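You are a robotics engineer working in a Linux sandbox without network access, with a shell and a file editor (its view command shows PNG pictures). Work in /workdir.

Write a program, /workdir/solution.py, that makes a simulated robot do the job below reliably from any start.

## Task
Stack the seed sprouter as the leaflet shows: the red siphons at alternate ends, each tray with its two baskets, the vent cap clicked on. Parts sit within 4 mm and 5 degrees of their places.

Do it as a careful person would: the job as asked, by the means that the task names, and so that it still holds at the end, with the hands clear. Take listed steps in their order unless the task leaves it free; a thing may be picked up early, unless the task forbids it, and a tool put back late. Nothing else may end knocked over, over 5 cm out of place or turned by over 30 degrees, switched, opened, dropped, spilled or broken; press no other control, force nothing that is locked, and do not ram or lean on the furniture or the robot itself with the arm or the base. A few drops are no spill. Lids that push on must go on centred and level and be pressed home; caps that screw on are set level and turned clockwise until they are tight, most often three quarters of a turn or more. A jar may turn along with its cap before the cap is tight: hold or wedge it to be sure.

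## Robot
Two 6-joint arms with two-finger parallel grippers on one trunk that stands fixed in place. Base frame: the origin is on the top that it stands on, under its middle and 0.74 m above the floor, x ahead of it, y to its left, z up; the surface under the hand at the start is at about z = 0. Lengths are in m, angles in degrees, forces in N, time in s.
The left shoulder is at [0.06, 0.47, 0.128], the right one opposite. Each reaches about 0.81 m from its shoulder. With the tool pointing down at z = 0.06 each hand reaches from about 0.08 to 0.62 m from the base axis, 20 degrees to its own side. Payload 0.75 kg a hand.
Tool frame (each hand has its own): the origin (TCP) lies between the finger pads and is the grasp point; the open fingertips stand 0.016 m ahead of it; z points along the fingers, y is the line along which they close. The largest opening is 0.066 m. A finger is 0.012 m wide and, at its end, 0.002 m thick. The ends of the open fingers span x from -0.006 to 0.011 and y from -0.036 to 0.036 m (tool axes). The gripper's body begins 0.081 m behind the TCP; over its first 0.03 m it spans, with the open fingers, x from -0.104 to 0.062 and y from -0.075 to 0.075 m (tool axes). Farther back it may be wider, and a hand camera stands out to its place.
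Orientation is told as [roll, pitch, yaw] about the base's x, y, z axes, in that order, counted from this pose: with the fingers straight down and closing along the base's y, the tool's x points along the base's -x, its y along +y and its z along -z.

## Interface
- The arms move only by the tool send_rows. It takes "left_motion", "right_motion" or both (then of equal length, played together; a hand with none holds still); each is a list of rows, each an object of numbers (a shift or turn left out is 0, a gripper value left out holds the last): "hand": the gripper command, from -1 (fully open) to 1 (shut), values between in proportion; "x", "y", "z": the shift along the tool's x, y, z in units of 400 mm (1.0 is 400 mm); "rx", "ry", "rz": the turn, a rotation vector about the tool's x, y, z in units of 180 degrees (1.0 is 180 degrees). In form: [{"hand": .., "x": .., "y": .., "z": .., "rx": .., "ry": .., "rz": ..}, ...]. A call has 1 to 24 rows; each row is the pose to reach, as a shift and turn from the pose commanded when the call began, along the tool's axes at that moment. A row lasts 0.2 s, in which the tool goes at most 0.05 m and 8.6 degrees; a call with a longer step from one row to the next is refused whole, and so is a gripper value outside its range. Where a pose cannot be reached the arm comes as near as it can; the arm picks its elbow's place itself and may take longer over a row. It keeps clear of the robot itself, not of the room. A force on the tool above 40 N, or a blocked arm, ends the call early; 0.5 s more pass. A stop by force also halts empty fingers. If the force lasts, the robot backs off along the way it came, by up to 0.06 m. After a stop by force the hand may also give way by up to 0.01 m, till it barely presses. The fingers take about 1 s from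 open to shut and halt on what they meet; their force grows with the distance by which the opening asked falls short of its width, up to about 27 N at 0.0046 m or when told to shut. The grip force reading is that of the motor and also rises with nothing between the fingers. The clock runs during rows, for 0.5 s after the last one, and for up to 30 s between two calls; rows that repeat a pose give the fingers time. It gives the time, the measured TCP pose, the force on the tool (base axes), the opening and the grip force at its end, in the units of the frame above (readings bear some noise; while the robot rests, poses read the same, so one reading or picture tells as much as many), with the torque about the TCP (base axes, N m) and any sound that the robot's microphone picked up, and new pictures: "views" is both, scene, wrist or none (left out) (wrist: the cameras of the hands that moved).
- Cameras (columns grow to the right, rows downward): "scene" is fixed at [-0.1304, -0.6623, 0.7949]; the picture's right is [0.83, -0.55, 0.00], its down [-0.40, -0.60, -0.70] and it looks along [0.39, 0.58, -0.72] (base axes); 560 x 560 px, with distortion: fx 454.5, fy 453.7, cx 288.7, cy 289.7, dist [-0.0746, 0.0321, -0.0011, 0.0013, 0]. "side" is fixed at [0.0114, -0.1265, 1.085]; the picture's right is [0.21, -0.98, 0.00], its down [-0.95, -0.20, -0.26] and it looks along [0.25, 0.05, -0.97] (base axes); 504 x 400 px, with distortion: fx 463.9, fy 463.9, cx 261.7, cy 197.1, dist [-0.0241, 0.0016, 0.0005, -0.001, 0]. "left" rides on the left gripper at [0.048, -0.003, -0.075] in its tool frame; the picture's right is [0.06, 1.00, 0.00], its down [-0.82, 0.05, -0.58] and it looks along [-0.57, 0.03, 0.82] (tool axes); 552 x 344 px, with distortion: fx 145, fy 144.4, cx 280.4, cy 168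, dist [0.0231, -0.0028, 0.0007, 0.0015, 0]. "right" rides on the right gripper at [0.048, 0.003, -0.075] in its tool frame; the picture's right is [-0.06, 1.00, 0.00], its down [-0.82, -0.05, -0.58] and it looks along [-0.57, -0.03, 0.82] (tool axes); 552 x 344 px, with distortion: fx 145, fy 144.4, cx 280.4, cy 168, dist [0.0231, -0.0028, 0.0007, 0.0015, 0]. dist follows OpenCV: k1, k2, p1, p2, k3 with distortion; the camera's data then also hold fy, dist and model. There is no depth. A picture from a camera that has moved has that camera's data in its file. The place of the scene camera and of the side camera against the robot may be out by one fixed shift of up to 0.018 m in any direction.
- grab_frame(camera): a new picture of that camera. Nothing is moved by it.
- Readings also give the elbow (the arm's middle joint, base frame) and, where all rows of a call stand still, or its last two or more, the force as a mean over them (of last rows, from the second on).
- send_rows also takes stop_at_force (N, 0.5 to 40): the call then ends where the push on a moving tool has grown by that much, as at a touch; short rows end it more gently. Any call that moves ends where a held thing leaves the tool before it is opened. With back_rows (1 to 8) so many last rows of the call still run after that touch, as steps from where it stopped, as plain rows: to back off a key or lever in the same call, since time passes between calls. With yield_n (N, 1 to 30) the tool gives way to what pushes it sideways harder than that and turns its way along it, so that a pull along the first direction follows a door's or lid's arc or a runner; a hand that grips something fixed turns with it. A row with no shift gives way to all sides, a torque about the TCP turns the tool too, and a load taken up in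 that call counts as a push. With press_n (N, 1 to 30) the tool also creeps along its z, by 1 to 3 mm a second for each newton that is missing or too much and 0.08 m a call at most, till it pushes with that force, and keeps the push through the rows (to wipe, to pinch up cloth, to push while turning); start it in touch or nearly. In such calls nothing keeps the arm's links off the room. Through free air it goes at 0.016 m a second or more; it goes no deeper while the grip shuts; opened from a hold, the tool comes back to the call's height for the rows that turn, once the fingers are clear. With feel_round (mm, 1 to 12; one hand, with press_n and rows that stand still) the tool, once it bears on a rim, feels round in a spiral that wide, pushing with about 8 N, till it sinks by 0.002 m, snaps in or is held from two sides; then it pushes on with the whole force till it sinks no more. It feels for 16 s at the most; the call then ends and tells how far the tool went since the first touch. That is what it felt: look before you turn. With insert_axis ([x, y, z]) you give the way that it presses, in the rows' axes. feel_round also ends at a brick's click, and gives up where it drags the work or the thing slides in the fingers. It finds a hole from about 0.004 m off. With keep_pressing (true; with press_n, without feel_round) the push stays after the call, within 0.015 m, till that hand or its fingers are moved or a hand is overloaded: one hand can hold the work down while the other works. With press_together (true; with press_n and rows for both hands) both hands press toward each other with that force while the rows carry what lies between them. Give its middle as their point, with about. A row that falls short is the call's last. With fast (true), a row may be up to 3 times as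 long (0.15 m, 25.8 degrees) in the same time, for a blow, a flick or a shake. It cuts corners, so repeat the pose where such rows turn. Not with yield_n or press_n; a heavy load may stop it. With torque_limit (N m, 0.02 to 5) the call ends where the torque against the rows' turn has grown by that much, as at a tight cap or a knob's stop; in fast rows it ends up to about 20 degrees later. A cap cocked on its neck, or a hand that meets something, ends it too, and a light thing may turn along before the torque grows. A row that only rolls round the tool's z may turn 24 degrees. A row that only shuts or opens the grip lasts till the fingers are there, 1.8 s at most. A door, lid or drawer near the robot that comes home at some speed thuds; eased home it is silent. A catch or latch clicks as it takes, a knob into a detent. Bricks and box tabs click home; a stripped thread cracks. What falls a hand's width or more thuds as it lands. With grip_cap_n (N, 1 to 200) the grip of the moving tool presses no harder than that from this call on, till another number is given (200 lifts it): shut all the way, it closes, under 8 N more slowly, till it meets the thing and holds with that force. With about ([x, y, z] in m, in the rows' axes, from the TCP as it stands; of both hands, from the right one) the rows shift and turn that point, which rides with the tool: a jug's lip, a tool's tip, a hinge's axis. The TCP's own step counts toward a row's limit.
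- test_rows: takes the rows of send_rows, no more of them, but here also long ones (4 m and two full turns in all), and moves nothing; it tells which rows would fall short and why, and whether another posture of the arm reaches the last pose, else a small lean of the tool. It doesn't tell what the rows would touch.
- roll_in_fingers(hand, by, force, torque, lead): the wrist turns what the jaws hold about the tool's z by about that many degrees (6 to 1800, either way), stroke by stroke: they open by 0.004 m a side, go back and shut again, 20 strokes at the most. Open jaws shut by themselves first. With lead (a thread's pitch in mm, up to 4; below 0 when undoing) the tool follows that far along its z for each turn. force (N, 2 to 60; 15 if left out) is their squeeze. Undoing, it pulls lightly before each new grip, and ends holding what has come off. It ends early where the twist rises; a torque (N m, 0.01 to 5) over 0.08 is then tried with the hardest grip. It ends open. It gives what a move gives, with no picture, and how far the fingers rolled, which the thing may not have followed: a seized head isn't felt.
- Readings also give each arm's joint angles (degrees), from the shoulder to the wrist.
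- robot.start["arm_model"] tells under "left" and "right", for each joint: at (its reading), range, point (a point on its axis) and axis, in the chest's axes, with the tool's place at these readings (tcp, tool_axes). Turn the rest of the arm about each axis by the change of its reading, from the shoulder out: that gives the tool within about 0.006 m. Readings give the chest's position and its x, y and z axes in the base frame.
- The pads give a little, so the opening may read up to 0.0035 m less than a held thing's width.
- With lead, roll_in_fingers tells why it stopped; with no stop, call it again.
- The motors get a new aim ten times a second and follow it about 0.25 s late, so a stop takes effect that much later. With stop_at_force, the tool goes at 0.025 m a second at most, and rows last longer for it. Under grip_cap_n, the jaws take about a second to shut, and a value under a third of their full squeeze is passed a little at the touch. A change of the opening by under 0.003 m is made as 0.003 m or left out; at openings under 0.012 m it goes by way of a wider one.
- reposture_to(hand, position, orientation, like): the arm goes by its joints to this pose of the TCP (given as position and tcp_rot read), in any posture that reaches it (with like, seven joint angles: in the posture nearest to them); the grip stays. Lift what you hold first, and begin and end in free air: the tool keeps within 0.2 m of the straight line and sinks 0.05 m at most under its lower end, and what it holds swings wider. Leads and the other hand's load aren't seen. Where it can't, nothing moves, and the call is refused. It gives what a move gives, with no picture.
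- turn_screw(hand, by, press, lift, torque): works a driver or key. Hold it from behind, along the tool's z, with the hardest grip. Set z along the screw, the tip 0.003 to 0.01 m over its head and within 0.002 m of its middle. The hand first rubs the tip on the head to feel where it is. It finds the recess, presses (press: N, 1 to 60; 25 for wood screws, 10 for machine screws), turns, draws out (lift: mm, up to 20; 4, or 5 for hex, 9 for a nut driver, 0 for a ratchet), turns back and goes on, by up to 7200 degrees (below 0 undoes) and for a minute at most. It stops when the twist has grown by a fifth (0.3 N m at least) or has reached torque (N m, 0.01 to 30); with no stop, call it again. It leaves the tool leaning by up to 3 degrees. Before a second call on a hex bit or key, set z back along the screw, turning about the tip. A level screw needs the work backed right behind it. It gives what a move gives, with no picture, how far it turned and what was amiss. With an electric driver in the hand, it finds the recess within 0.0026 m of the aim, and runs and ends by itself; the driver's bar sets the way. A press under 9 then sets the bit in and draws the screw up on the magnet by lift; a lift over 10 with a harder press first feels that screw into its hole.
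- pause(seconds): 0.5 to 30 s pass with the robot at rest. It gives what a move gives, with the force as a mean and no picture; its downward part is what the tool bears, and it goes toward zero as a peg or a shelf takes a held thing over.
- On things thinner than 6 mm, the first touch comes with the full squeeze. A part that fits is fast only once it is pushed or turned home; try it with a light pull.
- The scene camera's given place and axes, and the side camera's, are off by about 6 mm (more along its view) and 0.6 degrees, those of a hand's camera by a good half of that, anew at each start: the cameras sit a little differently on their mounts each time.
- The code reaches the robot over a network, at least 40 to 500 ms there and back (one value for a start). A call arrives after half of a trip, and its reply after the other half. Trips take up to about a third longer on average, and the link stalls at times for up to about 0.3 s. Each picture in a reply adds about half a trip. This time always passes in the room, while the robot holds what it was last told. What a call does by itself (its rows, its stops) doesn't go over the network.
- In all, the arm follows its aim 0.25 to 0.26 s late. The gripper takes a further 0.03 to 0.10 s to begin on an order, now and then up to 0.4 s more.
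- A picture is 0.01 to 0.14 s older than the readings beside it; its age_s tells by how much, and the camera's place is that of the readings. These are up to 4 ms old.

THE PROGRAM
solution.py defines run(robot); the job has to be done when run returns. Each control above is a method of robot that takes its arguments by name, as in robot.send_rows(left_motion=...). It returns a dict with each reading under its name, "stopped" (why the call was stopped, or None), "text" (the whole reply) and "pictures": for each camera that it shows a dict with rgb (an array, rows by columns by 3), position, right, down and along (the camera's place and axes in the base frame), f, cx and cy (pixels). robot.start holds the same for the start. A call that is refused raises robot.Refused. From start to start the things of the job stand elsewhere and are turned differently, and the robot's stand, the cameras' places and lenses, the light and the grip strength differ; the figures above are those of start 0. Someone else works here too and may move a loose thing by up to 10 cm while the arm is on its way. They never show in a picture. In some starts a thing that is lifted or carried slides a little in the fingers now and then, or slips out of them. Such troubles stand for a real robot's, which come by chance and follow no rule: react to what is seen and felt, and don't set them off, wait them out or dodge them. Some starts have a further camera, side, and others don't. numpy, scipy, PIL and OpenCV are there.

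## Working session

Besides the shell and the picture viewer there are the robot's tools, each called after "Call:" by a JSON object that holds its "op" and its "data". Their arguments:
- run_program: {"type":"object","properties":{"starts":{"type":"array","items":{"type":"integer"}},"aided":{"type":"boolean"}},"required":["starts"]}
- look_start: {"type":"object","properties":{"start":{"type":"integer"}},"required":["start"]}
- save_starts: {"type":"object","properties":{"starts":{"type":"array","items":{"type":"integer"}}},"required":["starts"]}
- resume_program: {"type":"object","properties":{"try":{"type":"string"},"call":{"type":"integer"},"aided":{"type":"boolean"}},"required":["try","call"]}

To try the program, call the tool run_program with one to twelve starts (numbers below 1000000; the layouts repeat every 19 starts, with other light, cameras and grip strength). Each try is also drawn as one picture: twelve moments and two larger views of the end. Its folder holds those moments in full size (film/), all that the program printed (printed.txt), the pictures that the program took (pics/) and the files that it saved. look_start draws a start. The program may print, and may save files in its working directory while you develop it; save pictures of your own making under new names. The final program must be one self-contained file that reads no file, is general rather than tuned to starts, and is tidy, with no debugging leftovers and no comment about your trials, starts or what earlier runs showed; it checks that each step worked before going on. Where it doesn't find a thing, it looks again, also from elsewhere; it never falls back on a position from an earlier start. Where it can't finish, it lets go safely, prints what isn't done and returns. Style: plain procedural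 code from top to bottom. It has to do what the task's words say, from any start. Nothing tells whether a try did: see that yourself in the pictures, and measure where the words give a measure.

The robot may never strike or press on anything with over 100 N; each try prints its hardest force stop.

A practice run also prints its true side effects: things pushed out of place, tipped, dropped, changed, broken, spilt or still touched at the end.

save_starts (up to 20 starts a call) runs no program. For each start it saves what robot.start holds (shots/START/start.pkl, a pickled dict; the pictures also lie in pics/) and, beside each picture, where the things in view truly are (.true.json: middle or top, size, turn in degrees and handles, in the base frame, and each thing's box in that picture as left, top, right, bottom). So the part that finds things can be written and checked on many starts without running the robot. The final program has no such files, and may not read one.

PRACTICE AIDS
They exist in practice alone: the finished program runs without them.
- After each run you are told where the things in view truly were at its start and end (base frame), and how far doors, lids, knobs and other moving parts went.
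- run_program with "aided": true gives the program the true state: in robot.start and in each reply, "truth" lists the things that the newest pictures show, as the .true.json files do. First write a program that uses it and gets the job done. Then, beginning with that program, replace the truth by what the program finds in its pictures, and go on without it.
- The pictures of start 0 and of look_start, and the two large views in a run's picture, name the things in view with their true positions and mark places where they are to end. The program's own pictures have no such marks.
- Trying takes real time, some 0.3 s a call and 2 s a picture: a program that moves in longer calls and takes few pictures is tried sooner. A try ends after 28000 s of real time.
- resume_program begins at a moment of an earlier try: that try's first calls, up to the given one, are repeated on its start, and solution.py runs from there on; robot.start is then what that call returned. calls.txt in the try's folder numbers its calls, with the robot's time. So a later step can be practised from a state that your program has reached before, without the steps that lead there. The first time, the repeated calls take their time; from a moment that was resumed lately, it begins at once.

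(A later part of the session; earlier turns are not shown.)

```bash
cd /workdir; cat src/p1*.py src/p2*.py
```

```text
"""Stack the seed sprouter: three trays with baskets and siphons, the lid and the vent cap.

The hand cameras find the parts by their outlines. One Kalman filter holds the
places of the parts and the errors of both arms, and every picture refines it.
Lengths are in metres and angles in radians; a pose is a 4 x 4 matrix.
"""
import cv2
import numpy as np
from numpy.linalg import inv, norm
from scipy.linalg import block_diag
from scipy.optimize import linear_sum_assignment
from scipy.spatial import ConvexHull
from scipy.spatial.transform import Rotation

MM = 1e-3
DEG = np.pi / 180
X, Y, Z = np.eye(3)


class Trouble(Exception):
    """A step did not work."""


# ---------------------------------------------------------------- poses and shapes

def pose(shift=(0, 0, 0), turn=(0, 0, 0)):
    T = np.eye(4)
    T[:3, :3] = cv2.Rodrigues(np.array(turn, float))[0]
    T[:3, 3] = shift
    return T


def upright(x, y, z=0.0, yaw=0.0):
    return pose((x, y, z), Z * yaw)


def raised(T, height):
    return pose(Z * height) @ T


def twist(T):
    """The shift and the rotation vector of a pose."""
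    return np.r_[T[:3, 3], Rotation.from_matrix(T[:3, :3]).as_rotvec()]


def adjoint(T):
    """Carries a small twist from the frame T into the frame that T is given in."""
    R = T[:3, :3]
    return np.block([[R, np.cross(T[:3, 3], R.T).T], [np.zeros((3, 3)), R]])


def apply(T, points):
    return points @ T[:3, :3].T + T[:3, 3]


def yaw_of(T):
    return np.arctan2(T[1, 0], T[0, 0])


def tilt_of(T):
    return np.arccos(min(T[2, 2], 1.0))


def wrap(angle):
    return (angle + np.pi) % (2 * np.pi) - np.pi


def spread(across, up, tilt, yaw):
    """The covariance of a pose, from deviations in mm and degrees."""
    return np.diag([across * MM, across * MM, up * MM, tilt * DEG, tilt * DEG, yaw * DEG]) ** 2


def ring(length, width, radius, z):
    """A level rectangle with round corners, from measures in mm."""
    points = []
    for k, (sx, sy) in enumerate(((1, 1), (-1, 1), (-1, -1), (1, -1))):
        for a in np.linspace(k, k + 1, 5) * np.pi / 2:
            points.append((sx * (length / 2 - radius) + radius * np.cos(a),
                           sy * (width / 2 - radius) + radius * np.sin(a), z))
    return np.array(points) * MM


def disc(diameter, z):
    a = np.arange(24) * np.pi / 12
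    return np.c_[diameter / 2 * np.cos(a), diameter / 2 * np.sin(a), np.full(24, z)] * MM


def solid(*rings):
    """The convex hull of the rings: corners, face planes, and edges with their two faces."""
    corners = np.vstack(rings)
    hull = ConvexHull(corners)
    planes = hull.equations
    edges = [(face[k - 2], face[k - 1], i, beside[k])
             for i, (face, beside) in enumerate(zip(hull.simplices, hull.neighbors))
             for k in range(3)
             if beside[k] > i and planes[i, :3] @ planes[beside[k], :3] < 1 - 1e-7]
    return dict(corners=corners, planes=planes, edges=np.array(edges),
                faces=np.unique(planes.round(6), axis=0), middle=corners.mean(0))


def outline(shape, eye, step):
    """Points along the outline of a solid seen from eye, with their tangents and normals."""
    front = shape["planes"][:, :3] @ eye + shape["planes"][:, 3] > 0
    edges = shape["edges"][front[shape["edges"][:, 2]] != front[shape["edges"][:, 3]]]
    first = shape["corners"][edges[:, 0]]
    along = shape["corners"][edges[:, 1]] - first
    length = norm(along, axis=1)
    end = np.cumsum(length)
    s = np.arange(step / 2, length.sum(), step)
    k = np.searchsorted(end, s)
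    tangent = along[k] / length[k, None]
    points = first[k] + tangent * (length[k] - end[k] + s)[:, None]
    normal = np.cross(tangent, points - eye)
    normal *= np.sign(((points - shape["middle"]) * normal).sum(1))[:, None]
    return points, tangent, normal / (norm(normal, axis=1)[:, None] + 1e-12)


def silhouette(pieces, eye, step):
    """The outline of a thing that is made of several solids."""
    parts = []
    for piece in pieces:
        points, tangent, normal = outline(piece, eye, step)
        clear = np.ones(len(points), bool)
        for other in pieces:
            if other is not piece:
                clear &= np.isinf(entry(other, eye, points + normal * step / 2))
        parts.append(np.c_[points, tangent, normal][clear])
    return np.hsplit(np.vstack(parts), 3)


def entry(shape, eye, points):
    """Where the rays from eye to the points enter a solid: 1 is at the point, inf is a miss."""
    faces = shape["faces"]
    slope = (points - eye) @ faces[:, :3].T
    t = -(faces[:, :3] @ eye + faces[:, 3]) / np.where(slope == 0, 1e-12, slope)
    enter = np.where(slope < 0, t, -np.inf).max(1)
    leave = np.where(slope >= 0, t, np.inf).min(1)
    return np.where((enter < leave) & (leave > 0), enter, np.inf)


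def distance(shape, points):
    """How far points lie outside a solid, at the least."""
    return (points @ shape["faces"][:, :3].T + shape["faces"][:, 3]).max(-1)


# ---------------------------------------------------------------- the parts

# A part's frame stands at the middle of its foot. A tray's stub is at its +x end.
SHAPES = {
    "dish": [solid(ring(175.8, 91.6, 5.7, 51.3), ring(175.8, 92, 5.7, 6)),
             solid(ring(199.5, 116, 14, 9.2), ring(197, 115.5, 14, 1.8))],
    "tray": [solid(ring(175.4, 91.6, 5.7, 45.5), ring(175.4, 91.6, 5.7, 6), ring(168, 84.5, 3, 0))],
    "lid": [solid(ring(178, 92.1, 6.7, 7), ring(178, 92.1, 6.7, 3.5), ring(168, 84, 3, 0))],
    "basket": [solid(ring(55.6, 83, 7, 14.5), ring(49.2, 76.2, 3.7, 0.5)),
               solid(ring(6.5, 21, 1, 2), ring(6.5, 21, 1, 30))],
    "siphon": [solid(disc(19, 0), disc(19, 24.5), disc(13.5, 29))],
    "cap": [solid(disc(32.2, 0), disc(31.1, 20))],
}
BODIES = {
    "dish": solid(ring(176, 92, 5.5, 52), ring(200, 116, 12, 9), ring(200, 116, 12, 0)),
    "tray": SHAPES["tray"][0],
    "lid": solid(ring(176, 92, 6.5, 7), ring(176, 92, 6.5, 0), disc(22, 27)),
    "basket": solid(ring(55, 83, 6, 14.5), ring(55, 83, 6, 0), ring(6, 25, 1, 30)),
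    "siphon": SHAPES["siphon"][0],
    "cap": SHAPES["cap"][0],
    "leaflet": solid(ring(420, 193, 1, 0), ring(420, 4, 1, 265) + Y * 45 * MM),
    "foot": solid(disc(115, 0), disc(110, 110)),
    "pole": solid(disc(50, 100), disc(50, 700) - X * 0.2),
    "turret": solid(disc(200, 0), disc(200, 25), disc(130, 170)),
}
# For the search: length, width and height of a part's upper and lower edge, in mm.
OUTLINES = {
    "dish": ((175.5, 91.5, 51.5), (199, 116, 5)),
    "tray": ((175.5, 91.5, 45.5), (175.5, 91.5, 4)),
    "lid": ((176, 92, 7), (176, 92, 5)),
    "basket": ((55, 83, 14.5), (55, 83, 5)),
    "siphon": ((19, 19, 25), (19, 19, 0)),
    "cap": ((32, 32, 20.5), (32, 32, 0)),
}
ROUND = ("siphon", "cap")
# Each sort of part: its kind, how many there are, the channel in which it stands out
# from the mat, and its tint (red against green, yellow against blue).
SORTS = {
    "lid": ("lid", 1, "green", (-0.41, 0.26)),
    "orange basket": ("basket", 2, "orange", (0.53, 0.6)),
    "green basket": ("basket", 2, "green", (-0.31, 0.23)),
    "purple basket": ("basket", 2, "purple", (0.33, -0.25)),
    "siphon": ("siphon", 3, "red", (1.2, 0.68)),
    "dish": ("dish", 1, "pale", (0.1, 0.13)),
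    "tray": ("tray", 3, "pale", (0.0, 0.03)),
    "vent cap": ("cap", 1, "white", (0.05, 0.02)),
}
CHANNELS = {
    "pale": (1 / 3, 1 / 3, 1 / 3),
    "white": (0.5, -0.5, 1),
    "green": (-0.5, 1, -0.5),
    "orange": (1, 0, -1),
    "purple": (0.5, -1, 0.5),
    "red": (1, -1, 0),
}
COLOURLESS = ("pale", "white")

STUB = np.array([63.5, 0, 27]) * MM

# One finger as convex pieces, in mm: tool x, distance outward from the pad, tool z.
FINGER = [
    [(x, t, z) for xs, ts, z in (((-1.5, 8), (0, 2), 16), ((-16, 18), (6, 25), -36),
                                 ((-20, 18), (7, 25), -59)) for x in xs for t in ts],
    [(x, t, z) for x, z in ((18, -38), (21.5, -43), (24, -49), (23.5, -55), (18, -60))
     for t in (6, 26)],
    [(x, t, z) for x in (-20, 18) for t, z in ((7, -59), (26, -59), (7, -81), (42, -81))],
]


def finger_pieces(width):
    return [(np.array(piece) * MM + Y * width / 2) * (1, side, 1)
            for side in (-1, 1) for piece in FINGER]


# ---------------------------------------------------------------- the filter

# A node is a dict whose pose "T" is estimated; "at" gives its rows in the covariance.
FILTER = dict(nodes=[], cov=np.zeros((0, 0)))
THINGS = []


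def add_node(node, T, cov):
    n = len(FILTER["cov"])
    FILTER["cov"] = np.pad(FILTER["cov"], (0, 6))
    FILTER["nodes"].append(node)
    node["at"] = slice(n, n + 6)
    reset_node(node, T, cov)
    return node


def reset_node(node, T, cov):
    node["T"] = T
    FILTER["cov"][node["at"]] = 0
    FILTER["cov"][:, node["at"]] = 0
    loosen_node(node, cov)


def loosen_node(node, cov):
    FILTER["cov"][node["at"], node["at"]] += cov


def update_filter(jacobian, prior, shift, posterior):
    """Takes in that the twist jacobian @ state, of covariance prior, was found to be shift."""
    gain = np.linalg.solve(prior, jacobian @ FILTER["cov"]).T
    change = gain @ shift
    cov = FILTER["cov"] - gain @ (prior - posterior) @ gain.T
    FILTER["cov"] = (cov + cov.T) / 2
    for node in FILTER["nodes"]:
        node["T"] = node["T"] @ pose(*change[node["at"]].reshape(2, 3))


def narrow_filter(jacobian, cov, shift=0.0):
    """Takes in that the twist jacobian @ state is shift, to within cov."""
    prior = jacobian @ FILTER["cov"] @ jacobian.T
    posterior = inv(inv(prior) + inv(cov))
    update_filter(jacobian, prior, (posterior @ inv(cov) * shift).sum(1), posterior)


# ---------------------------------------------------------------- the arms

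# Joints: waist, shoulder, elbow, forearm roll, wrist pitch, wrist roll; all 0 points straight up.
AXES = (Z, Y, Y, Z, Y, Z)
DOWN = np.diag([-1.0, 1.0, -1.0])
OPEN = 0.066
ARMS = {}


def make_arm(start, name):
    model = start["arm_model"][name]
    points = np.array(model["point"] + [model["tcp"]]) + start["chest position"]
    upper, fore, hand = (norm(points[b] - points[a]) for a, b in ((1, 3), (3, 5), (5, 7)))
    arm = dict(name=name, side=np.sign(points[1, 1]), shoulder=points[1], held=None,
               offsets=(0, 0, upper, fore, 0, 0), lengths=(upper, fore, hand),
               trim=np.zeros((2, 6)), synced=False, resting=False, snapped=False, plan=None)
    take_readings(arm, start)
    arm["mount"] = inv(arm["read"]) @ camera_pose(start["pictures"][name])
    errors = [spread(4, 4, 1.0, 0.1)]
    for axis, offset in zip(AXES, (1.5, 2, 2, 2.5, 2.5, 3)):
        errors.append(np.diag(np.r_[np.full(3, 0.6 * MM), (0.2 + axis * offset) * DEG]) ** 2)
    errors += [spread(3, 3, 0.4, 0.4), spread(0, 0, 0, 0)]
    arm["errors"] = [add_node({}, np.eye(4), cov) for cov in errors]
    # The joints' errors largely cancel at the fingertips.
    frames = chain(arm, arm["q"])
    jacobian = np.zeros((3, len(FILTER["cov"])))
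    for node, frame in zip(arm["errors"], frames[:7]):
        jacobian[:, node["at"]] = adjoint(inv(frames[7]) @ frame)[:3]
    narrow_filter(jacobian, np.eye(3) * (5 * MM) ** 2)
    return arm


def chain(arm, q, true=True):
    """The frames of the base, the six links and the tool: as they truly lie, or as read."""
    errors = [node["T"] for node in arm["errors"]] if true else [np.eye(4)] * 7
    frames = [pose(arm["shoulder"]) @ errors[0]]
    for axis, offset, angle, error in zip(AXES, arm["offsets"], q, errors[1:]):
        frames.append(frames[-1] @ pose(Z * offset, axis * angle) @ error)
    return frames + [frames[-1] @ pose(Z * arm["lengths"][2])]


def tool_pose(arm):
    return chain(arm, arm["q"])[-1]


def model_joints(arm, T):
    """The joints of the error-free arm for a tool pose; stretched if it is out of reach."""
    upper, fore, hand = arm["lengths"]
    wrist = T[:3, 3] - hand * T[:3, 2] - arm["shoulder"]
    bend = np.arccos(np.clip((wrist @ wrist - upper ** 2 - fore ** 2) / (2 * upper * fore), -1, 1))
    waist = np.arctan2(wrist[1], wrist[0])
    lean = np.arctan2(norm(wrist[:2]), wrist[2])
    lean -= np.arctan2(fore * np.sin(bend), upper + fore * np.cos(bend))
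    R = (pose(turn=Z * waist) @ pose(turn=Y * (lean + bend)))[:3, :3].T @ T[:3, :3]
    return np.array([waist, lean, bend, np.arctan2(R[1, 2], R[0, 2]),
                     np.arccos(np.clip(R[2, 2], -1, 1)), np.arctan2(R[2, 1], -R[2, 0])])


def true_joints(arm, T, rounds):
    """The readings at which the tool truly stands at T."""
    aim = T
    q = model_joints(arm, aim)
    for _ in range(rounds):
        aim = chain(arm, q, true=False)[-1] @ inv(chain(arm, q)[-1]) @ T
        q = model_joints(arm, aim)
    return q


def joints_for(arm, T, rounds=3):
    q = true_joints(arm, T, rounds)
    return q if room_in_joints(q) > 0 else None


def reach(arm, T):
    q = joints_for(arm, T)
    if q is None:
        raise Trouble(f"the {arm['name']} arm does not reach")
    return q


def room_in_joints(q):
    low = np.array([-140, -50, 14, -120, 15, -171]) * DEG
    high = np.array([140, 78, 155, 120, 122, 171]) * DEG
    return min((q - low).min(), (high - q).min())


def take_readings(arm, reply):
    name = arm["name"]
    arm["read"] = pose(reply[name + "_position"])
    turn = Rotation.from_euler("xyz", reply[name + "_tcp_rot"], degrees=True)
    arm["read"][:3, :3] = turn.as_matrix() @ DOWN
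    arm["q"] = model_joints(arm, arm["read"])
    arm["width"], arm["push"] = reply[name + "_width"], reply[name + "_force"][2]
    arm["snapped"] |= "snap" in str(reply.get("heard"))


def lead(arm, q, way):
    """How far each joint's command has to lie from it to move it up (way 1), down (-1) or not (0)."""
    out = arm["lengths"][0] * np.sin(q[1]) + arm["lengths"][1] * np.sin(q[1] + q[2])
    up = np.array([0.1, 0.3 - 1.2 * out, 0, 0.15, 0.15, 0.12]) * DEG + arm["trim"][0]
    down = np.array([-0.1, -0.15 - 5 * out, -0.8, -0.15, -0.3, -0.2]) * DEG + arm["trim"][1]
    return (up + down) / 2 + way * (up - down) / 2


def reposture(robot, arm, q):
    """Goes to the joints q by a command that does not depend on the one before."""
    order = q + lead(arm, q, np.sign(q - arm["q"]))
    T = chain(arm, order, true=False)[-1]
    angles = Rotation.from_matrix(T[:3, :3] @ DOWN).as_euler("xyz", degrees=True)
    reply = robot.reposture_to(hand=arm["name"], position=T[:3, 3].tolist(),
                               orientation=angles.tolist())
    take_readings(arm, reply)
    arm.update(order=order, synced=not reply["stopped"])


def send(robot, arm, orders):
    """Commands the joints orders, one a row."""
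    for first in range(0, len(orders), 24):
        part = orders[first:first + 24]
        base = inv(chain(arm, arm["order"], true=False)[-1])
        steps = [twist(base @ chain(arm, q, true=False)[-1]) / np.repeat([0.4, np.pi], 3)
                 for q in part]
        rows = [dict(zip(("x", "y", "z", "rx", "ry", "rz"), step.tolist())) for step in steps]
        reply = robot.send_rows(**{arm["name"] + "_motion": rows})
        take_readings(arm, reply)
        arm["order"] = part[-1]
        if reply["stopped"] or "out of reach" in reply["text"]:
            arm.update(order=arm["q"], synced=False)
            raise Trouble(f"the {arm['name']} arm was stopped on its way")


def follow(robot, arm, path, step=40 * MM, learn=True):
    """Moves through the joint readings in path, at most step a row.

    A joint that is to stand still is commanded to the middle of its friction, where it sticks best.
    """
    orders, before = [arm["order"]], arm["q"]
    for q in path:
        way = np.sign(q - before) * (abs(q - before) > 1e-5)
        begin, end = before + lead(arm, before, way), q + lead(arm, q, way)
        count = rows_needed(arm, before, q, step)
        for order in np.linspace(begin, end, count + 1)[1:]:
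            parts = rows_needed(arm, orders[-1], order, 48 * MM, 8.4 * DEG)
            orders += list(np.linspace(orders[-1], order, parts + 1)[1:])
        before = q
    send(robot, arm, orders[1:] + orders[-1:])
    if learn:
        missing = np.clip(path[-1] - arm["q"], -0.6 * DEG, 0.6 * DEG)
        arm["trim"] += 0.3 * missing * [way > 0, way < 0]


def rows_needed(arm, a, b, step, turn=7 * DEG):
    tools = [chain(arm, a + (b - a) * s, true=False)[-1] for s in np.linspace(0, 1, 5)]
    moves = [twist(inv(p) @ q) for p, q in zip(tools, tools[1:])]
    return 1 + int(4 * max(max(norm(m[:3]) / step, norm(m[3:]) / turn) for m in moves))


def set_grip(robot, arm, width):
    """Opens the fingers to width; 0 shuts them on what lies between."""
    row = dict(hand=float(np.clip(1 - 2 * width / OPEN, -1, 1)))
    take_readings(arm, robot.send_rows(**{arm["name"] + "_motion": [row]}))
```

```bash
cd /workdir; cat src/p3*.py src/p7*.py
```

```text
# ---------------------------------------------------------------- pictures

SEEN = 0.6
FAINTEST = 2.0


def camera_pose(picture):
    T = pose(picture["position"])
    axes = np.array([picture["right"], picture["down"], picture["along"]]).T
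    T[:3, :3] = Rotation.from_matrix(axes).as_matrix()
    return T


def pixels(view, points):
    """Projects points given in the camera's frame."""
    lens = view["lens"]
    depth = np.maximum(points[..., 2], 1e-4)
    x, y = np.clip(points[..., 0] / depth, -3, 3), np.clip(points[..., 1] / depth, -3, 3)
    k1, k2, p1, p2, k3 = lens["dist"]
    r2 = np.minimum(x * x + y * y, 7)
    gain = 1 + r2 * (k1 + r2 * (k2 + r2 * k3))
    u = lens["f"] * (x * gain + 2 * p1 * x * y + p2 * (r2 + 2 * x * x)) + lens["cx"]
    v = lens["fy"] * (y * gain + p1 * (r2 + 2 * y * y) + 2 * p2 * x * y) + lens["cy"]
    return np.stack([u, v], -1).astype(np.float32)


def sample(image, uv, border=cv2.BORDER_REPLICATE):
    if len(uv) == 0:
        return np.zeros(uv.shape[:-1] + image.shape[2:], np.float32)
    if uv.ndim == 2:
        return sample(image, uv[None], border)[0]
    return cv2.remap(image, uv.astype(np.float32), None, cv2.INTER_LINEAR, borderMode=border)


def camera_frames(view):
    """The frames at which the nodes of the arm's errors act; the last one is the camera."""
    arm = view["arm"]
    frames = chain(arm, view["q"])
    mount = frames[7] @ arm["mount"] @ arm["errors"][7]["T"]
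    return frames[:7] + [mount, mount @ arm["errors"][8]["T"]]


def make_view(arm, picture):
    """Prepares a picture: its colours are balanced so that the mat is grey."""
    view = dict(arm=arm, lens=picture, width=arm["width"],
                q=model_joints(arm, camera_pose(picture) @ inv(arm["mount"])))
    open_view(view)
    rgb = cv2.GaussianBlur(picture["rgb"].astype(np.float32), (0, 0), 0.6)
    ground = np.mgrid[-0.1:0.7:0.01, -0.55:0.55:0.01, 0:1].reshape(3, -1).T
    uv = pixels(view, apply(inv(camera_frames(view)[-1]), ground))
    seen = sample(rgb, uv[sample(view["free"], uv, cv2.BORDER_CONSTANT) > 0.99])
    if arm["held"] is None and len(seen) > 100:
        arm["mat"] = np.median(seen[seen.sum(1) <= np.percentile(seen.sum(1), 60)], axis=0) + 1
    mat = arm["mat"]
    view["rgb"] = rgb * (mat.mean() / mat)
    view["mat"] = mat.mean()
    view["channels"] = {name: view["rgb"] @ np.float32(mix) for name, mix in CHANNELS.items()}
    light = view["channels"]["pale"] + np.float32(view["mat"])
    for name, channel in view["channels"].items():
        channel *= 80 / view["mat"] if name in COLOURLESS else 160 / light
    return view


def open_view(view):
    """Gives the view an error of its own in the filter, and masks the fingers."""
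    arm = view["arm"]
    reset_node(arm["errors"][8], np.eye(4), spread(0.3, 0.3, 0.12, 0.12))
    to_camera = inv(arm["mount"] @ arm["errors"][7]["T"])
    free = np.zeros(view["lens"]["rgb"].shape[:2], np.float32)
    free[2:-2, 2:-2] = 1
    for piece in finger_pieces(view["width"]):
        points = apply(to_camera, piece)
        points = np.vstack([points + d * MM for d in (X, -X, Y, -Y)])
        cv2.fillConvexPoly(free, cv2.convexHull(pixels(view, points).astype(np.int32)), 0)
    view["free"] = cv2.erode(free, np.ones((3, 3)))


def world_pose(thing):
    """A held thing's pose is kept in the frame of its hand's camera."""
    arm = thing["hand"]
    if arm is None:
        return thing["T"]
    return tool_pose(arm) @ arm["mount"] @ arm["errors"][7]["T"] @ thing["T"]


def predict(view, thing):
    """The thing's pose in the camera's frame, and how the filter's nodes move it."""
    jacobian = np.zeros((6, len(FILTER["cov"])))
    if "at" in thing:
        jacobian[:, thing["at"]] = np.eye(6)
    if thing["hand"] is view["arm"]:
        return thing["T"], jacobian
    frames = camera_frames(view)
    to_thing = inv(world_pose(thing))
    for node, frame in zip(view["arm"]["errors"], frames):
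        jacobian[:, node["at"]] = -adjoint(to_thing @ frame)
    return inv(to_thing @ frames[-1]), jacobian


def neighbours(view, thing):
    """The other things near the line of sight, with their poses in the camera's frame."""
    to_camera = inv(camera_frames(view)[-1])
    poses = [(other, other["T"] if other["hand"] is view["arm"] else to_camera @ world_pose(other))
             for other in THINGS if other is not thing and other is not thing["inside"]]
    middle = apply(predict(view, thing)[0], thing["body"]["middle"])
    near = []
    for other, T in poses:
        centre = apply(T, other["body"]["middle"])
        apart = np.arccos(np.clip(centre @ middle / norm(centre) / norm(middle), -1, 1))
        if apart < 0.1 + 1.3 * (other["radius"] / norm(centre) + thing["radius"] / norm(middle)):
            near.append((other, T))
    return near


def visible_outline(view, thing, T, others):
    """The free part of a thing's outline: pixels, outward normals, and their motion per twist."""
    step = 2 * max(norm(T[:3, 3]), 0.08) / view["lens"]["f"]
    step = min(step, thing["radius"] / 6)
    points, tangent, normal = silhouette(thing["shape"], inv(T)[:3, 3], step)
    total = len(points)
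    uv = pixels(view, apply(T, points))
    keep = (sample(view["free"], uv, cv2.BORDER_CONSTANT) > 0.99) & (apply(T, points)[:, 2] > 0.02)
    for other, U in others:
        confusing = other["channel"] and thing["channel"] in ("pale", other["channel"])
        for out in (0, 1.2 * step):
            probe = apply(inv(U) @ T, points + normal * out)
            keep &= entry(other["body"], inv(U)[:3, 3], probe) >= (np.inf if confusing else 1)
    points, tangent, normal, uv = points[keep], tangent[keep], normal[keep], uv[keep]
    motion = np.stack([pixels(view, apply(T, points + d * MM)) - pixels(view, apply(T, points - d * MM))
                       for d in (X, Y, Z)], -1) / (2 * MM)
    along = np.einsum("nij,nj->ni", motion, tangent)
    across = np.c_[along[:, 1], -along[:, 0]] / (norm(along, axis=1)[:, None] + 1e-9)
    across *= np.sign(np.einsum("ni,nij,nj->n", across, motion, normal))[:, None]
    push = np.einsum("ni,nij->nj", across, motion)
    return uv, across, np.c_[push, np.cross(points, push)], len(uv) / max(total, 1)


def nearest_edges(view, channel, uv, across, reach):
    """Along each normal, the offset and the strength of the best edge that is brighter inside."""
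    s = np.arange(-2 * reach.max(initial=1) - 1, 2 * reach.max(initial=1) + 1.01, 0.25)
    line = uv[:, None] + s[:, None] * across[:, None]
    profile = sample(view["channels"][channel], line)
    free = sample(view["free"], line, cv2.BORDER_CONSTANT)[:, 2:-2] > 0.5
    slope, s = (profile[:, :-4] - profile[:, 4:]) * free, s[2:-2]
    left, middle, right = slope[:, :-2], slope[:, 1:-1], slope[:, 2:]
    peak = (middle >= left) & (middle > right) & (middle > 0) & free[:, :-2] & free[:, 2:]
    worth = np.sqrt(middle * peak) * np.exp(-0.5 * (s[1:-1] / reach[:, None]) ** 2)
    i, k = np.arange(len(uv)), worth.argmax(1)
    a, b, c = left[i, k], middle[i, k], right[i, k]
    return s[1:-1][k] + 0.125 * np.clip((a - c) / (a - 2 * b + c - 1e-9), -1, 1), b * peak[i, k]


def fit_outlines(view, things):
    """Fits the things' outlines to the picture together, within what the filter allows.

    Gives a record for each thing that is in view, and the prior covariance of their twists.
    """
    fits = []
    for thing in things:
        T, jacobian = predict(view, thing)
        fit = dict(thing=thing, T=T, jacobian=jacobian, others=neighbours(view, thing))
        if len(visible_outline(view, thing, T, fit["others"])[0]) >= 12:
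            fits.append(fit)
    if not fits:
        return [], None
    # Each fit has seven unknowns: the twist, and how far the edges are shifted outward by blur.
    jacobian = np.vstack([np.pad(fit["jacobian"], ((0, 1), (0, 0))) for fit in fits])
    prior = jacobian @ FILTER["cov"] @ jacobian.T
    for k, fit in enumerate(fits):
        fit["rows"] = slice(7 * k, 7 * k + 7)
        prior[fit["rows"], fit["rows"]] += model_error(fit["thing"], fit["T"])
    stiffness, x = inv(prior), np.zeros(len(prior))
    for limit in (12, 7, 4.5, 3, 2, 1.3, 1, 1):
        for fit in fits:
            match_edges(view, fit, x[fit["rows"]], prior[fit["rows"], fit["rows"]], limit)
        for narrowing in (1, 0.5, 0.3, 0.3):
            information, pull = stiffness.copy(), np.zeros(len(x))
            for fit in fits:
                J, rows = fit["motion"], fit["rows"]
                miss = (J @ x[rows] - fit["goal"]) / np.maximum(0.35, narrowing * fit["reach"])
                weight = fit["clear"] / (1 + miss ** 2) / (0.3 ** 2 * max(1, len(J) / 40))
                fit["information"], fit["pull"] = (J.T * weight) @ J, (J.T * weight) @ fit["goal"]
                information[rows, rows] += fit["information"]
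                pull[rows] = fit["pull"]
            x = np.linalg.solve(information, pull)
    for fit in fits:
        fit["shift"] = x[fit["rows"]]
        fit["support"] = support(fit)
    return fits, prior


def model_error(thing, T):
    """How far one fit may be off for reasons that all its edges share."""
    far = norm(T[:3, 3])
    cov = np.pad(spread(0.05 + 0.5 * far, 0.05 + 0.5 * far, 0.1 + 2 * far, 0.1 + 0.5 * far), (0, 1))
    cov[:3, :3] += np.outer(inv(T)[:3, 3], inv(T)[:3, 3]) * 0.004 ** 2
    cov[6, 6] = 0.3 ** 2
    if "at" not in thing:
        cov[:6, :6] += thing["doubt"]
    return cov


def match_edges(view, fit, shift, prior, limit):
    thing = fit["thing"]
    T = fit["T"] @ pose(shift[:3], shift[3:6])
    uv, across, motion, fit["share"] = visible_outline(view, thing, T, fit["others"])
    motion = np.c_[motion, np.ones(len(uv))]
    reach = np.clip(1.5 * np.sqrt(np.einsum("ni,ij,nj->n", motion, prior, motion)), 1, limit)
    offset, strength = nearest_edges(view, thing["channel"], uv, across, reach)
    fit.update(motion=motion, reach=reach, goal=offset + motion[:, :6] @ shift[:6],
               clear=strength > FAINTEST, strength=strength)


def on_edge(fit, slack=0.0):
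    """Which points of the outline have an edge within 0.9 pixels, or within slack on the thing."""
    limit = np.maximum(0.9, slack * norm(fit["motion"][:, :3], axis=1))
    return fit["clear"] & (abs(fit["motion"] @ fit["shift"] - fit["goal"]) < limit)


def support(fit):
    """The share of the outline that lies on an edge, in the direction where it is least."""
    if len(fit["goal"]) < 12 or abs(fit["shift"][6]) > 1.6:
        return 0.0
    good = on_edge(fit, 0.9 * MM)
    level = fit["motion"][:, [0, 1, 5]] / [1, 1, fit["thing"]["radius"]]
    floor = np.eye(3) * 0.02 * (level ** 2).sum()
    ratio = np.linalg.solve(level.T @ level + floor, level[good].T @ level[good] + floor * good.mean())
    return np.linalg.eigvals(ratio).real.min()


def observe(view, things):
    """Refines the filter with those outlines that are seen where expected. Gives all fits."""
    fits, prior = fit_outlines(view, things)
    taken = [fit for fit in fits if fit["support"] > SEEN]
    if taken:
        rows = np.concatenate([np.r_[fit["rows"]] for fit in taken])
        prior = prior[np.ix_(rows, rows)]
        posterior = inv(inv(prior) + block_diag(*(fit["information"] for fit in taken)))
        jacobian = np.vstack([np.pad(fit["jacobian"], ((0, 1), (0, 0))) for fit in taken])
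        shift = posterior @ np.concatenate([fit["pull"] for fit in taken])
        update_filter(jacobian, prior, shift, posterior)
    return fits


# ---------------------------------------------------------------- looking around

# Places of the left hand from which the table is surveyed: x, y, z, yaw and pitch.
SURVEY = [(0.33, 0.30, 0.21, 0, 25), (0.33, 0.10, 0.21, 15, 25), (0.34, 0.10, 0.20, 0, -5),
          (0.30, 0.12, 0.17, -40, 5), (0.27, 0.16, 0.17, -90, 5), (0.14, 0.17, 0.21, -130, 0),
          (0.17, 0.20, 0.23, -60, -10), (0.15, 0.20, 0.23, 0, 0), (0.26, 0.20, 0.19, 70, 0)]
LAST_SEEN = {}


def take_view(robot, arm):
    return make_view(arm, robot.grab_frame(camera=arm["name"])["pictures"][arm["name"]])


def survey(robot):
    """Maps the table from both hands, which also calibrates the arms."""
    views = []
    for arm in ARMS.values():
        reposture(robot, arm, rest_joints(arm))
    for arm in ARMS.values():
        for x, y, z, yaw, pitch in SURVEY:
            T = hand_at(x, arm["side"] * y, z, arm["side"] * yaw * DEG, pitch * DEG)
            follow(robot, arm, [reach(arm, T)])
            views.append(take_view(robot, arm))
        follow(robot, arm, [rest_joints(arm)])
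        arm["resting"] = True
    study(views, [sort for sort in SORTS if SORTS[sort][2] not in COLOURLESS])
    find_leaflet(views)
    FILTER["cov"] *= 2
    study(views, list(SORTS))
    THINGS.extend([new_thing("foot", np.eye(4)), new_thing("pole", np.eye(4))])
    THINGS.extend(new_thing("turret", upright(*arm["shoulder"][:2])) for arm in ARMS.values())


def look(robot, arm, touched=False):
    view = take_view(robot, arm)
    if arm["held"]:
        allow_for_slide(view, arm["held"], touched)
    track(view)
    return view


def allow_for_slide(view, held, touched):
    """Lets the filter move the held thing between the pads if the picture shows that it has slid.

    In free air it mostly sinks straight down; any other slide, which glare can feign, must show plainly.
    """
    loosen_node(held, spread(0.1, 0.1, 0.1, 0.1))
    steady = FILTER["cov"].copy()
    for firm in fit_outlines(view, [held])[0]:
        for sink, slide, swing, gain in ((5, 0.4, 1, 0.03), (0, 3, 5, 0.07 if touched else 0.2)):
            loosen_node(held, spread(0, sink, 0, 0))
            loosen_grip(view["arm"], slide, swing)
            slid = fit_outlines(view, [held])[0][0]
            if (slid["support"] > SEEN and on_edge(slid).mean() > on_edge(firm).mean() + gain
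                    and (not sink or slid["shift"][2] < -2 * MM)):
                return
            FILTER["cov"] = steady.copy()


def loosen_grip(arm, slide, swing):
    """The held thing may have slid along the pads and swung between them, by so many mm and degrees."""
    at_pads = adjoint(inv(in_hand(arm)) @ PAD)
    play = np.r_[np.array([0.6, 0.1, 1]) * slide * MM, np.array([0.15, 1, 0.15]) * swing * DEG]
    loosen_node(arm["held"], at_pads @ np.diag(play ** 2) @ at_pads.T)


def in_sight(thing):
    return bool(thing["fit"]) and thing["fit"]["support"] > SEEN


def is_gone(thing):
    return bool(thing["fit"]) and thing["fit"]["support"] < 0.4


def lose(thing):
    LAST_SEEN[thing["sort"]] = world_pose(thing)[:3, 3] * (1, 1, 0)
    forget(thing)


def loosen_stack(across, yaw, lowest=0):
    """A tier may have slid with all that is on it, by so many mm and degrees."""
    tier = tiers()[lowest]["T"]
    motion = np.zeros((len(FILTER["cov"]), 6))
    for thing in stacked():
        if thing["T"][2, 3] >= tier[2, 3]:
            motion[thing["at"]] = adjoint(inv(thing["T"]) @ tier)
    FILTER["cov"] += motion @ spread(across, 0, 0, yaw) @ motion.T


def lookouts(place):
    """Arms and joints from which a place on the table can be seen."""
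    for turn in (0, 60, -60):
        for arm in sorted(ARMS.values(), key=lambda arm: norm(place - arm["shoulder"])):
            bearing = np.arctan2(*(place - arm["shoulder"])[1::-1]) + turn * DEG
            for height in (0.12, 0.18, 0.24):
                T = within_reach(arm, upright(*place, bearing) @ hand_at(-0.08, 0, height, 0, 12 * DEG))
                q = joints_for(arm, T)
                if (q is not None and norm(T[:2, 3] - place[:2]) < 0.25
                        and clearance(arm, q, carried_points(arm)) > 25 * MM):
                    yield arm, q
                    break


def front_view(arm, place):
    """The joints from which the camera looks steeply down on the lid and the near side of the stack."""
    for back, height, pitch in ((0.11, 0.32, 20), (0.11, 0.30, 24), (0.11, 0.29, 26), (0.14, 0.30, 26)):
        camera = (hand_at(0, 0, 0, 0, pitch * DEG) @ arm["mount"])[:3, 3]
        for aside in np.array([0, 0.02, 0.04]) * arm["side"]:
            hand = hand_at(-back - camera[0], aside, height - camera[2], 0, pitch * DEG)
            q = joints_for(arm, upright(*place, -arm["side"] * 10 * DEG) @ hand)
            if (q is not None and room_in_joints(q) > 8 * DEG
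                    and clearance(arm, q, carried_points(arm)) > 15 * MM and way_to(arm, q)):
                return q
    return None


def search(robot, sort, count):
    """Looks from more places until so many loose parts of a sort are known."""
    known = [thing["T"][:3, 3] for thing in loose(sort)] + [0.3 * X]
    near = LAST_SEEN.get(sort, known[0])
    places = np.mgrid[0.1:0.62:0.17, -0.4:0.41:0.2, 0:1].reshape(3, -1).T
    for k, place in enumerate([near] + sorted(places, key=lambda place: norm(place - near))):
        for _, (arm, q) in zip(range(1 if k else 4), lookouts(place)):
            if len(loose(sort)) >= count:
                return
            if way_to(arm, q):
                travel(robot, arm, q)
                view = look(robot, arm)
                if discover(view, sort):
                    track(view)
```

```bash
cd /workdir; cat src/p5*.py src/p6*.py
```

```text
# ---------------------------------------------------------------- moving among the things

def block(xs, ys, zs, step=15):
    """Points on the faces of a box, from measures in mm."""
    axes = [np.linspace(low, high, 2 + int((high - low) / step)) for low, high in (xs, ys, zs)]
    grid = np.stack(np.meshgrid(*axes), -1).reshape(-1, 3)
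    return grid[((grid == grid.min(0)) | (grid == grid.max(0))).any(1)] * MM


HAND = np.vstack([block((-32, 32), (-73, 73), (-113, -81)), block((34, 62), (-15, 15), (-110, -66)),
                  block((-108, -40), (-26, 26), (-155, -98)),
                  block((-40, 40), (-35, 35), (-230, -115), 30)])
FOCUS = pose(np.array([3, 0, 28]) * MM)


def finger_points(width):
    pieces = finger_pieces(width)
    slopes = [np.linspace(piece[:4], piece[4:8], 9).reshape(-1, 3) for piece in pieces[::3]]
    return np.vstack(pieces + slopes)


def load_points(thing, in_tool):
    corners = thing["body"]["corners"]
    return apply(in_tool, block(*np.c_[corners.min(0), corners.max(0)] / MM, 12))


def in_hand(arm):
    """The pose of the held thing in the tool's frame."""
    return inv(tool_pose(arm)) @ world_pose(arm["held"])


def things_near(points, margin):
    """The standing things that may lie within margin of the points."""
    things = [thing for thing in THINGS if thing["hand"] is None]
    middles = np.array([thing["T"][:3, :3] @ thing["body"]["middle"] + thing["T"][:3, 3] for thing in things])
    beyond = np.maximum(np.maximum(points.min(0) - middles, middles - points.max(0)), 0)
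    return [thing for thing, far in zip(things, norm(beyond, axis=1)) if far < thing["radius"] + margin]


def gap_to(thing, points):
    return distance(thing["body"], apply(inv(thing["T"]), points)).min()


def clearance(arm, q, points, near=()):
    """The least gap, up to 30 mm, between the things and the arm with these points of its fingers and load.

    The points may come close to the things in near, and dip into the first of them if it is a tray.
    """
    frames = chain(arm, q)
    body, points = apply(frames[-1], HAND), apply(frames[-1], points)
    forearm = np.linspace(frames[3][:3, 3], frames[5][:3, 3], 8)
    gaps = [30 * MM, body[:, 2].min(), points[:, 2].min() + 25 * MM * bool(near)]
    gaps += [gap_to(thing, forearm) - 40 * MM for thing in things_near(forearm, 70 * MM) if thing["kind"] != "turret"]
    gaps += [gap_to(thing, body) for thing in things_near(body, 30 * MM)]
    gaps += [gap_to(thing, points) for thing in things_near(points, 30 * MM)
             if not any(thing is other for other in near)]
    if near and near[0]["kind"] == "tray":
        local = apply(inv(near[0]["T"]), points)
        within = (np.array([85, 43]) * MM - abs(local[:, :2])).min(1)
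        gaps.append(np.maximum(local[:, 2] - 46 * MM, within).min() + 4 * MM)
    return min(gaps)


def within_reach(arm, T):
    """The pose, drawn in towards the shoulder if it is too far out for the elbow or the wrist."""
    inward = (arm["shoulder"] - T[:3, 3] + arm["lengths"][2] * T[:3, 2]) * (1, 1, 0)
    for _ in range(40):
        q = true_joints(arm, T, 1)
        if q[2] > 17 * DEG and q[4] < 119 * DEG:
            break
        T = pose(inward * 5 * MM / norm(inward)) @ T
    return T


def levelled(T, in_tool):
    """The tool pose T, turned about the held thing so that this stands upright."""
    held = T @ in_tool
    return upright(*held[:3, 3], yaw_of(held)) @ inv(in_tool)


def route(arm, start, goal, points, in_tool=None):
    """The lowest free way between two sets of joints, as a list of joints; None if there is none."""
    count = 2 + rows_needed(arm, start, goal, 25 * MM, 10 * DEG)
    tools = [chain(arm, q)[-1] for q in np.linspace(start, goal, count)]
    if in_tool is not None:
        tools[1:-1] = [levelled(T, in_tool) for T in tools[1:-1]]
    ends = [(chain(arm, q)[-1][:3, 3], clearance(arm, q, points)) for q in (start, goal)]
    low = min(place[2] for place, _ in ends)
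    for height in np.r_[0, np.arange(low + 0.02, 0.36, 0.02)]:
        rise, fall = ([raised(T, lift) for lift in np.arange(0.02, height - T[2, 3], 0.02)]
                      for T in (tools[0], tools[-1]))
        path = [start]
        for T in rise + [raised(T, max(height - T[2, 3], 0)) for T in tools] + fall[::-1]:
            q = joints_for(arm, within_reach(arm, T), 2)
            needed = min([25 * MM] + [gap - 3 * MM + 0.2 * norm(T[:3, 3] - place) for place, gap in ends])
            if q is None or abs(q - path[-1]).max() > 40 * DEG or clearance(arm, q, points) < needed:
                break
            path.append(q)
        else:
            return [q for q in path if min(abs(q - start).max(), abs(q - goal).max()) > 1.5 * DEG] + [goal]
    return None


def detour(arm, start, goal, points, in_tool):
    """A way round: by a pose beside one of its ends, or else by the arm's place of rest."""
    ends = [chain(arm, q)[-1] for q in (goal, start)]
    shifts = [pose((far * np.cos(a), far * np.sin(a), far / 2))
              for far in (0.06, 0.12) for a in np.array([1, 2, 0, -1, 3, -2]) * arm["side"] * np.pi / 4]
    for via in [joints_for(arm, shift @ T) for shift in shifts for T in ends] + [rest_joints(arm)]:
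        if via is not None and clearance(arm, via, points) > 20 * MM:
            there = route(arm, start, via, points, in_tool)
            onward = there and route(arm, via, goal, points, in_tool)
            if onward:
                return there + onward
    return None


def rest_joints(arm):
    return joints_for(arm, hand_at(0.22, arm["side"] * 0.43, 0.24, -arm["side"] * 20 * DEG))


def hand_at(x, y, z, yaw, pitch=0.0):
    T = upright(x, y, z, yaw) @ pose(turn=-Y * pitch)
    T[:3, :3] = T[:3, :3] @ DOWN
    return T


def travel(robot, arm, goal):
    """Takes the arm to the joints goal, over whatever is in the way. The other arm makes room."""
    for other in ARMS.values():
        if other is not arm and not other["resting"]:
            rest(robot, other)
    arm["resting"] = False
    move_freely(robot, arm, goal)


def rest(robot, arm):
    move_freely(robot, arm, rest_joints(arm))
    arm["resting"] = True


def carried_points(arm):
    """Points of the fingers and of what they hold, in the tool's frame."""
    load = [load_points(arm["held"], in_hand(arm))] if arm["held"] else []
    return np.vstack([finger_points(arm["width"])] + load)


def way_to(arm, goal):
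    points, in_tool = carried_points(arm), in_hand(arm) if arm["held"] else None
    return route(arm, arm["q"], goal, points, in_tool) or detour(arm, arm["q"], goal, points, in_tool)


def move_freely(robot, arm, goal):
    if not arm["synced"]:
        reposture(robot, arm, arm["q"])
    path = way_to(arm, goal)
    if path is None:
        raise Trouble(f"the {arm['name']} arm has no free way")
    follow(robot, arm, path)


def miss(arm, q, T):
    """How far the point ahead of the fingers is from where T has it, as a twist in base axes."""
    now, goal = chain(arm, q)[-1] @ FOCUS, T @ FOCUS
    return np.r_[goal[:3, 3] - now[:3, 3], twist(goal @ inv(now))[3:]]


def closest_joints(arm, q, T, free):
    """Brings the tool as near to T as the free joints can; a little tilt is cheap."""
    weights = 1 / np.array([0.15 * MM, 0.15 * MM, 1 * MM, 1 * DEG, 1 * DEG, 0.2 * DEG])
    q = q.copy()
    for _ in range(3):
        frames = chain(arm, q)
        point = (frames[-1] @ FOCUS)[:3, 3]
        axes = np.array([frame[:3, :3] @ axis for frame, axis in zip(frames[1:], AXES)])
        levers = point - np.array([frame[:3, 3] for frame in frames[1:7]])
        jacobian = np.c_[np.cross(axes, levers), axes].T[:, free]
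        q[free] += np.linalg.lstsq(jacobian * weights[:, None], miss(arm, q, T) * weights, rcond=None)[0]
    return q


JERK = np.array([0.15, 0.25, 0.35, 0.11, 0.13, 0.25]) * DEG
BACK = np.array([0, 0, 0, 0.7, 0.9, 0.7]) * DEG


def settle(robot, arm, T, slack=1.0):
    """Brings the tool exactly to T. The joints move in small jerks, so this takes a few tries."""
    for attempt in range(12):
        free = abs(closest_joints(arm, arm["q"], T, np.ones(6, bool)) - arm["q"]) > JERK * slack
        free[3:] = True
        change = closest_joints(arm, arm["q"], T, free) - arm["q"]
        change *= abs(change) > JERK * slack * (1 + 0.05 * attempt)
        if not change.any():
            return
        run_up = np.sign(change) * np.maximum(BACK - abs(change), 0)
        follow(robot, arm, [arm["q"] - run_up] * bool(run_up.any()) + [arm["q"] + change], 10 * MM)


def glide(robot, arm, T, step=10 * MM, learn=True):
    """Moves the tool straight to T. Joints that would hardly move are left as they are."""
    start = tool_pose(arm)
    shift, turn = twist(inv(start) @ T).reshape(2, 3)
    free = abs(reach(arm, within_reach(arm, T)) - arm["q"]) > JERK
    free[3:] = True
    path = [arm["q"]]
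    for s in np.linspace(0, 1, 2 + int(norm(shift) / step))[1:]:
        path.append(closest_joints(arm, path[-1], within_reach(arm, start @ pose(shift * s, turn * s)), free))
    follow(robot, arm, path[1:], step * 1.1, learn)


def swung(arm, T, lift):
    """The pose from which the shoulder alone brings the tool down by lift to T."""
    q = reach(arm, T)
    q[1] -= lift / norm((T @ FOCUS)[:2, 3] - arm["shoulder"][:2])
    return chain(arm, q)[-1]


def dip(robot, arm, T):
    """Lowers the tool to the height of T by the shoulder alone, so that it cannot stray."""
    q = arm["q"].copy()
    q[1] -= miss(arm, q, T)[2] / norm((T @ FOCUS)[:2, 3] - arm["shoulder"][:2])
    follow(robot, arm, [q], 3 * MM, learn=False)


def press_home(robot, arm):
    """Pushes down by the shoulder, harder and harder until a catch snaps, and eases off again."""
    light = arm["order"]
    while not arm["snapped"] and arm["push"] < 24 and arm["order"][1] < light[1] + 7 * DEG:
        send(robot, arm, [arm["order"] + np.eye(6)[1] * 0.6 * DEG] * 2)
    send(robot, arm, list(np.linspace(arm["order"], light, 5)))


# ---------------------------------------------------------------- choosing a grip

# The leaflet's steps: each sort of part, and its seat on the uppermost tier of the stack.
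STEPS = [step for level, colour in enumerate(("green", "orange", "purple")) for step in (
    ("tray", upright(0, 0, 41 * MM, np.pi) if level else upright(0, 0, 47 * MM)),
    (colour + " basket", upright(-56.5 * MM, 0, 9 * MM)),
    (colour + " basket", upright(7.5 * MM, 0, 9 * MM)),
    ("siphon", upright(STUB[0], 0, 9 * MM)))]
STEPS += [("lid", upright(0, 0, 41 * MM)), ("vent cap", upright(0, 0, 10 * MM))]
TIERS = ("dish", "tray", "lid")
TABLE = dict(kind="table", T=np.eye(4))

# For each kind: the point that the pads take (the divider of a tray, the tab of a basket, the
# knob of the lid) in mm, the turns that leave the thing the same in degrees, and its grips.
# A grip is the hand's turn on the thing, the thickness held, the opening to come with, a cost.
GRIPS = {
    "tray": ((-25, 0, 23), (0,), [(90, 5.5, 28, 0), (-90, 5.5, 28, 0)]),
    "basket": ((0, 0, 23), (0, 180), [(90, 7, 26, 0), (0, 21, 38, 4)]),
    "siphon": ((0, 0, 18), range(0, 360, 15), [(0, 19, 34, 0)]),
    "lid": ((0, 0, 19), (0, 180), [(turn, 22, 44, 0) for turn in range(0, 180, 30)]),
    "cap": ((0, 0, 13), range(0, 360, 15), [(0, 32, 50, 0)]),
}
PAD = pose(np.array([3, 0, 8]) * MM)
HOVER = 60 * MM


def stacked():
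    return [thing for thing in THINGS if thing["placed"]]


def tiers():
    return sorted((thing for thing in stacked() if thing["kind"] in TIERS), key=lambda thing: thing["T"][2, 3])


def loose(sort):
    return [thing for thing in of_sort(sort) if not thing["placed"]]


def hover(arm, T):
    return within_reach(arm, raised(T, HOVER))


def is_inside(thing, base):
    return base["kind"] == "tray" and thing["kind"] not in TIERS


def depth_of(thing, base):
    """How far the fingers have to go straight down to a thing that is on base."""
    return 45 * MM if is_inside(thing, base) else 22 * MM


def stance_cost(arm, T, points, near, depth):
    """What speaks against the tool going straight down by depth to T; inf if it cannot."""
    cost = 0
    for tool in (raised(T, depth), T, hover(arm, T)):
        q = joints_for(arm, tool, 1)
        if q is None or room_in_joints(q) < 5 * DEG:
            return np.inf
        gap = clearance(arm, q, points, near)
        if gap < 5 * MM:
            return np.inf
        cost = max(cost, (max(25 * MM - gap, 0) / (10 * MM)) ** 2
                   + (max(25 * DEG - room_in_joints(q), 0) / (15 * DEG)) ** 2)
    return cost


def best_turn(arm, thing, T, base, grip, opening):
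    """The cost and the turn of the best way to stand at a thing that is at T, on base."""
    near = [thing] if base is TABLE else [base, thing] + stacked()
    fingers, depth = finger_points(opening), depth_of(thing, base)
    best = (np.inf, 0)
    for turn in GRIPS[thing["kind"]][1]:
        if best[0] > 0:
            tool = T @ upright(0, 0, 0, turn * DEG) @ grip
            best = min(best, (stance_cost(arm, tool, fingers, near, depth), turn * DEG))
    return best


def best_plan(thing, start, base, seat, limit=np.inf):
    """The best way to take a thing from start to its seat on base, if one costs less than limit."""
    point, _, grips = GRIPS[thing["kind"]]
    origin = thing["base"] if start is thing["T"] else TABLE
    plan = None
    for pitch in np.array([0, 8, -8, 16, -16, 24, -24, 32, -32, 40, -40, 48, -48]) * DEG:
        for spin, thickness, opening, grip_cost in grips:
            grip = hand_at(*np.array(point) * MM, spin * DEG, pitch) @ inv(PAD)
            for arm in ARMS.values():
                key = (arm["name"], spin, pitch)
                cost = grip_cost + (pitch / (16 * DEG)) ** 2
                cost += sum(4 * (key[0] == old[0]) + 4 * (key == old) for old in thing["tried"])
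                if cost >= limit:
                    continue
                pick_cost, a = best_turn(arm, thing, start, origin, grip, opening * MM)
                if cost + pick_cost >= limit:
                    continue
                place_cost, b = best_turn(arm, thing, base["T"] @ seat, base, grip, opening * MM)
                if cost + pick_cost + place_cost < limit:
                    limit = cost + pick_cost + place_cost
                    plan = dict(arm=arm, thing=thing, grip=upright(0, 0, 0, a) @ grip, base=base,
                                seat=seat @ upright(0, 0, 0, b - a), thickness=thickness * MM,
                                opening=opening * MM, cost=limit, key=key, nudge=np.zeros(3))
    return plan


def free_spots(thing):
    """Upright poses on the mat with room around them, the handiest first."""
    here = world_pose(thing)
    points = load_points(thing, np.eye(4))
    grid = np.mgrid[0.1:0.47:0.03, -0.42:0.43:0.03].reshape(2, -1).T
    way = norm(grid - here[:2, 3], axis=1) + 2 * np.maximum(0.25 - norm(grid - tiers()[0]["T"][:2, 3], axis=1), 0)
    for x, y in grid[np.argsort(way)]:
        for turn in (0,) if thing["kind"] in ROUND else (0, 45, -45, 90):
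            spot = upright(x, y, 0, yaw_of(here) + turn * DEG)
            if all(distance(other["body"], apply(inv(other["T"]) @ spot, points)).min() > 18 * MM
                   for other in THINGS if other is not thing and other["hand"] is None):
                yield spot


def grown_stack(step):
    """The tiers that will have been added to the stack when this step's turn comes."""
    tower = tiers()
    for sort, seat in [(sort, seat) for sort, seat in STEPS[:step] if sort in TIERS][len(tower) - 1:]:
        tower.append(dict(new_thing(sort, tower[-1]["T"] @ seat), placed=True))
    return tower[len(tiers()):]


def plan_step(thing, start, step, limit=np.inf):
    """The best way from start to the seat of a step, with the stack as high as it will be by then."""
    added = grown_stack(step)
    THINGS.extend(added)
    plan = best_plan(thing, start, tiers()[-1], STEPS[step][1], limit)
    for tier in added:
        forget(tier)
    return plan


def plan_relay(thing, step, limit):
    """The best way to a free spot from which a thing can be stacked, if both cost less than limit."""
    least = 0
    if thing["base"] is TABLE:
        least = cost_of(best_plan(thing, thing["T"], TABLE, thing["T"], limit)) / 2
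    best = None
    for count, spot in enumerate(free_spots(thing)):
        if limit < least + 2 + count / 8:
            break
        onward = plan_step(thing, spot, step, limit - least)
        plan = onward and best_plan(thing, thing["T"], TABLE, spot, limit - onward["cost"])
        if plan:
            best, limit = plan, plan["cost"] + onward["cost"]
    return best


def cost_of(plan):
    return plan["cost"] if plan else 35


def choose(thing, step):
    """The plan for a thing: straight to its seat, or to a handier spot if that is much easier."""
    plan = plan_step(thing, thing["T"], step)
    if cost_of(plan) > 10:
        plan = plan_relay(thing, step, cost_of(plan) - 4) or plan
    return plan


def assign(sort, first):
    """Pairs the steps from first on that need a sort of part with the parts that suit them best."""
    steps = [step for step in range(first, len(STEPS)) if STEPS[step][0] == sort][:len(loose(sort))]
    if len(loose(sort)) < 2:
        return list(zip(steps, loose(sort)))
    costs = [[cost_of(plan_step(thing, thing["T"], step)) for thing in loose(sort)] for step in steps]
    return [(steps[i], loose(sort)[j]) for i, j in zip(*linear_sum_assignment(costs))]
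```

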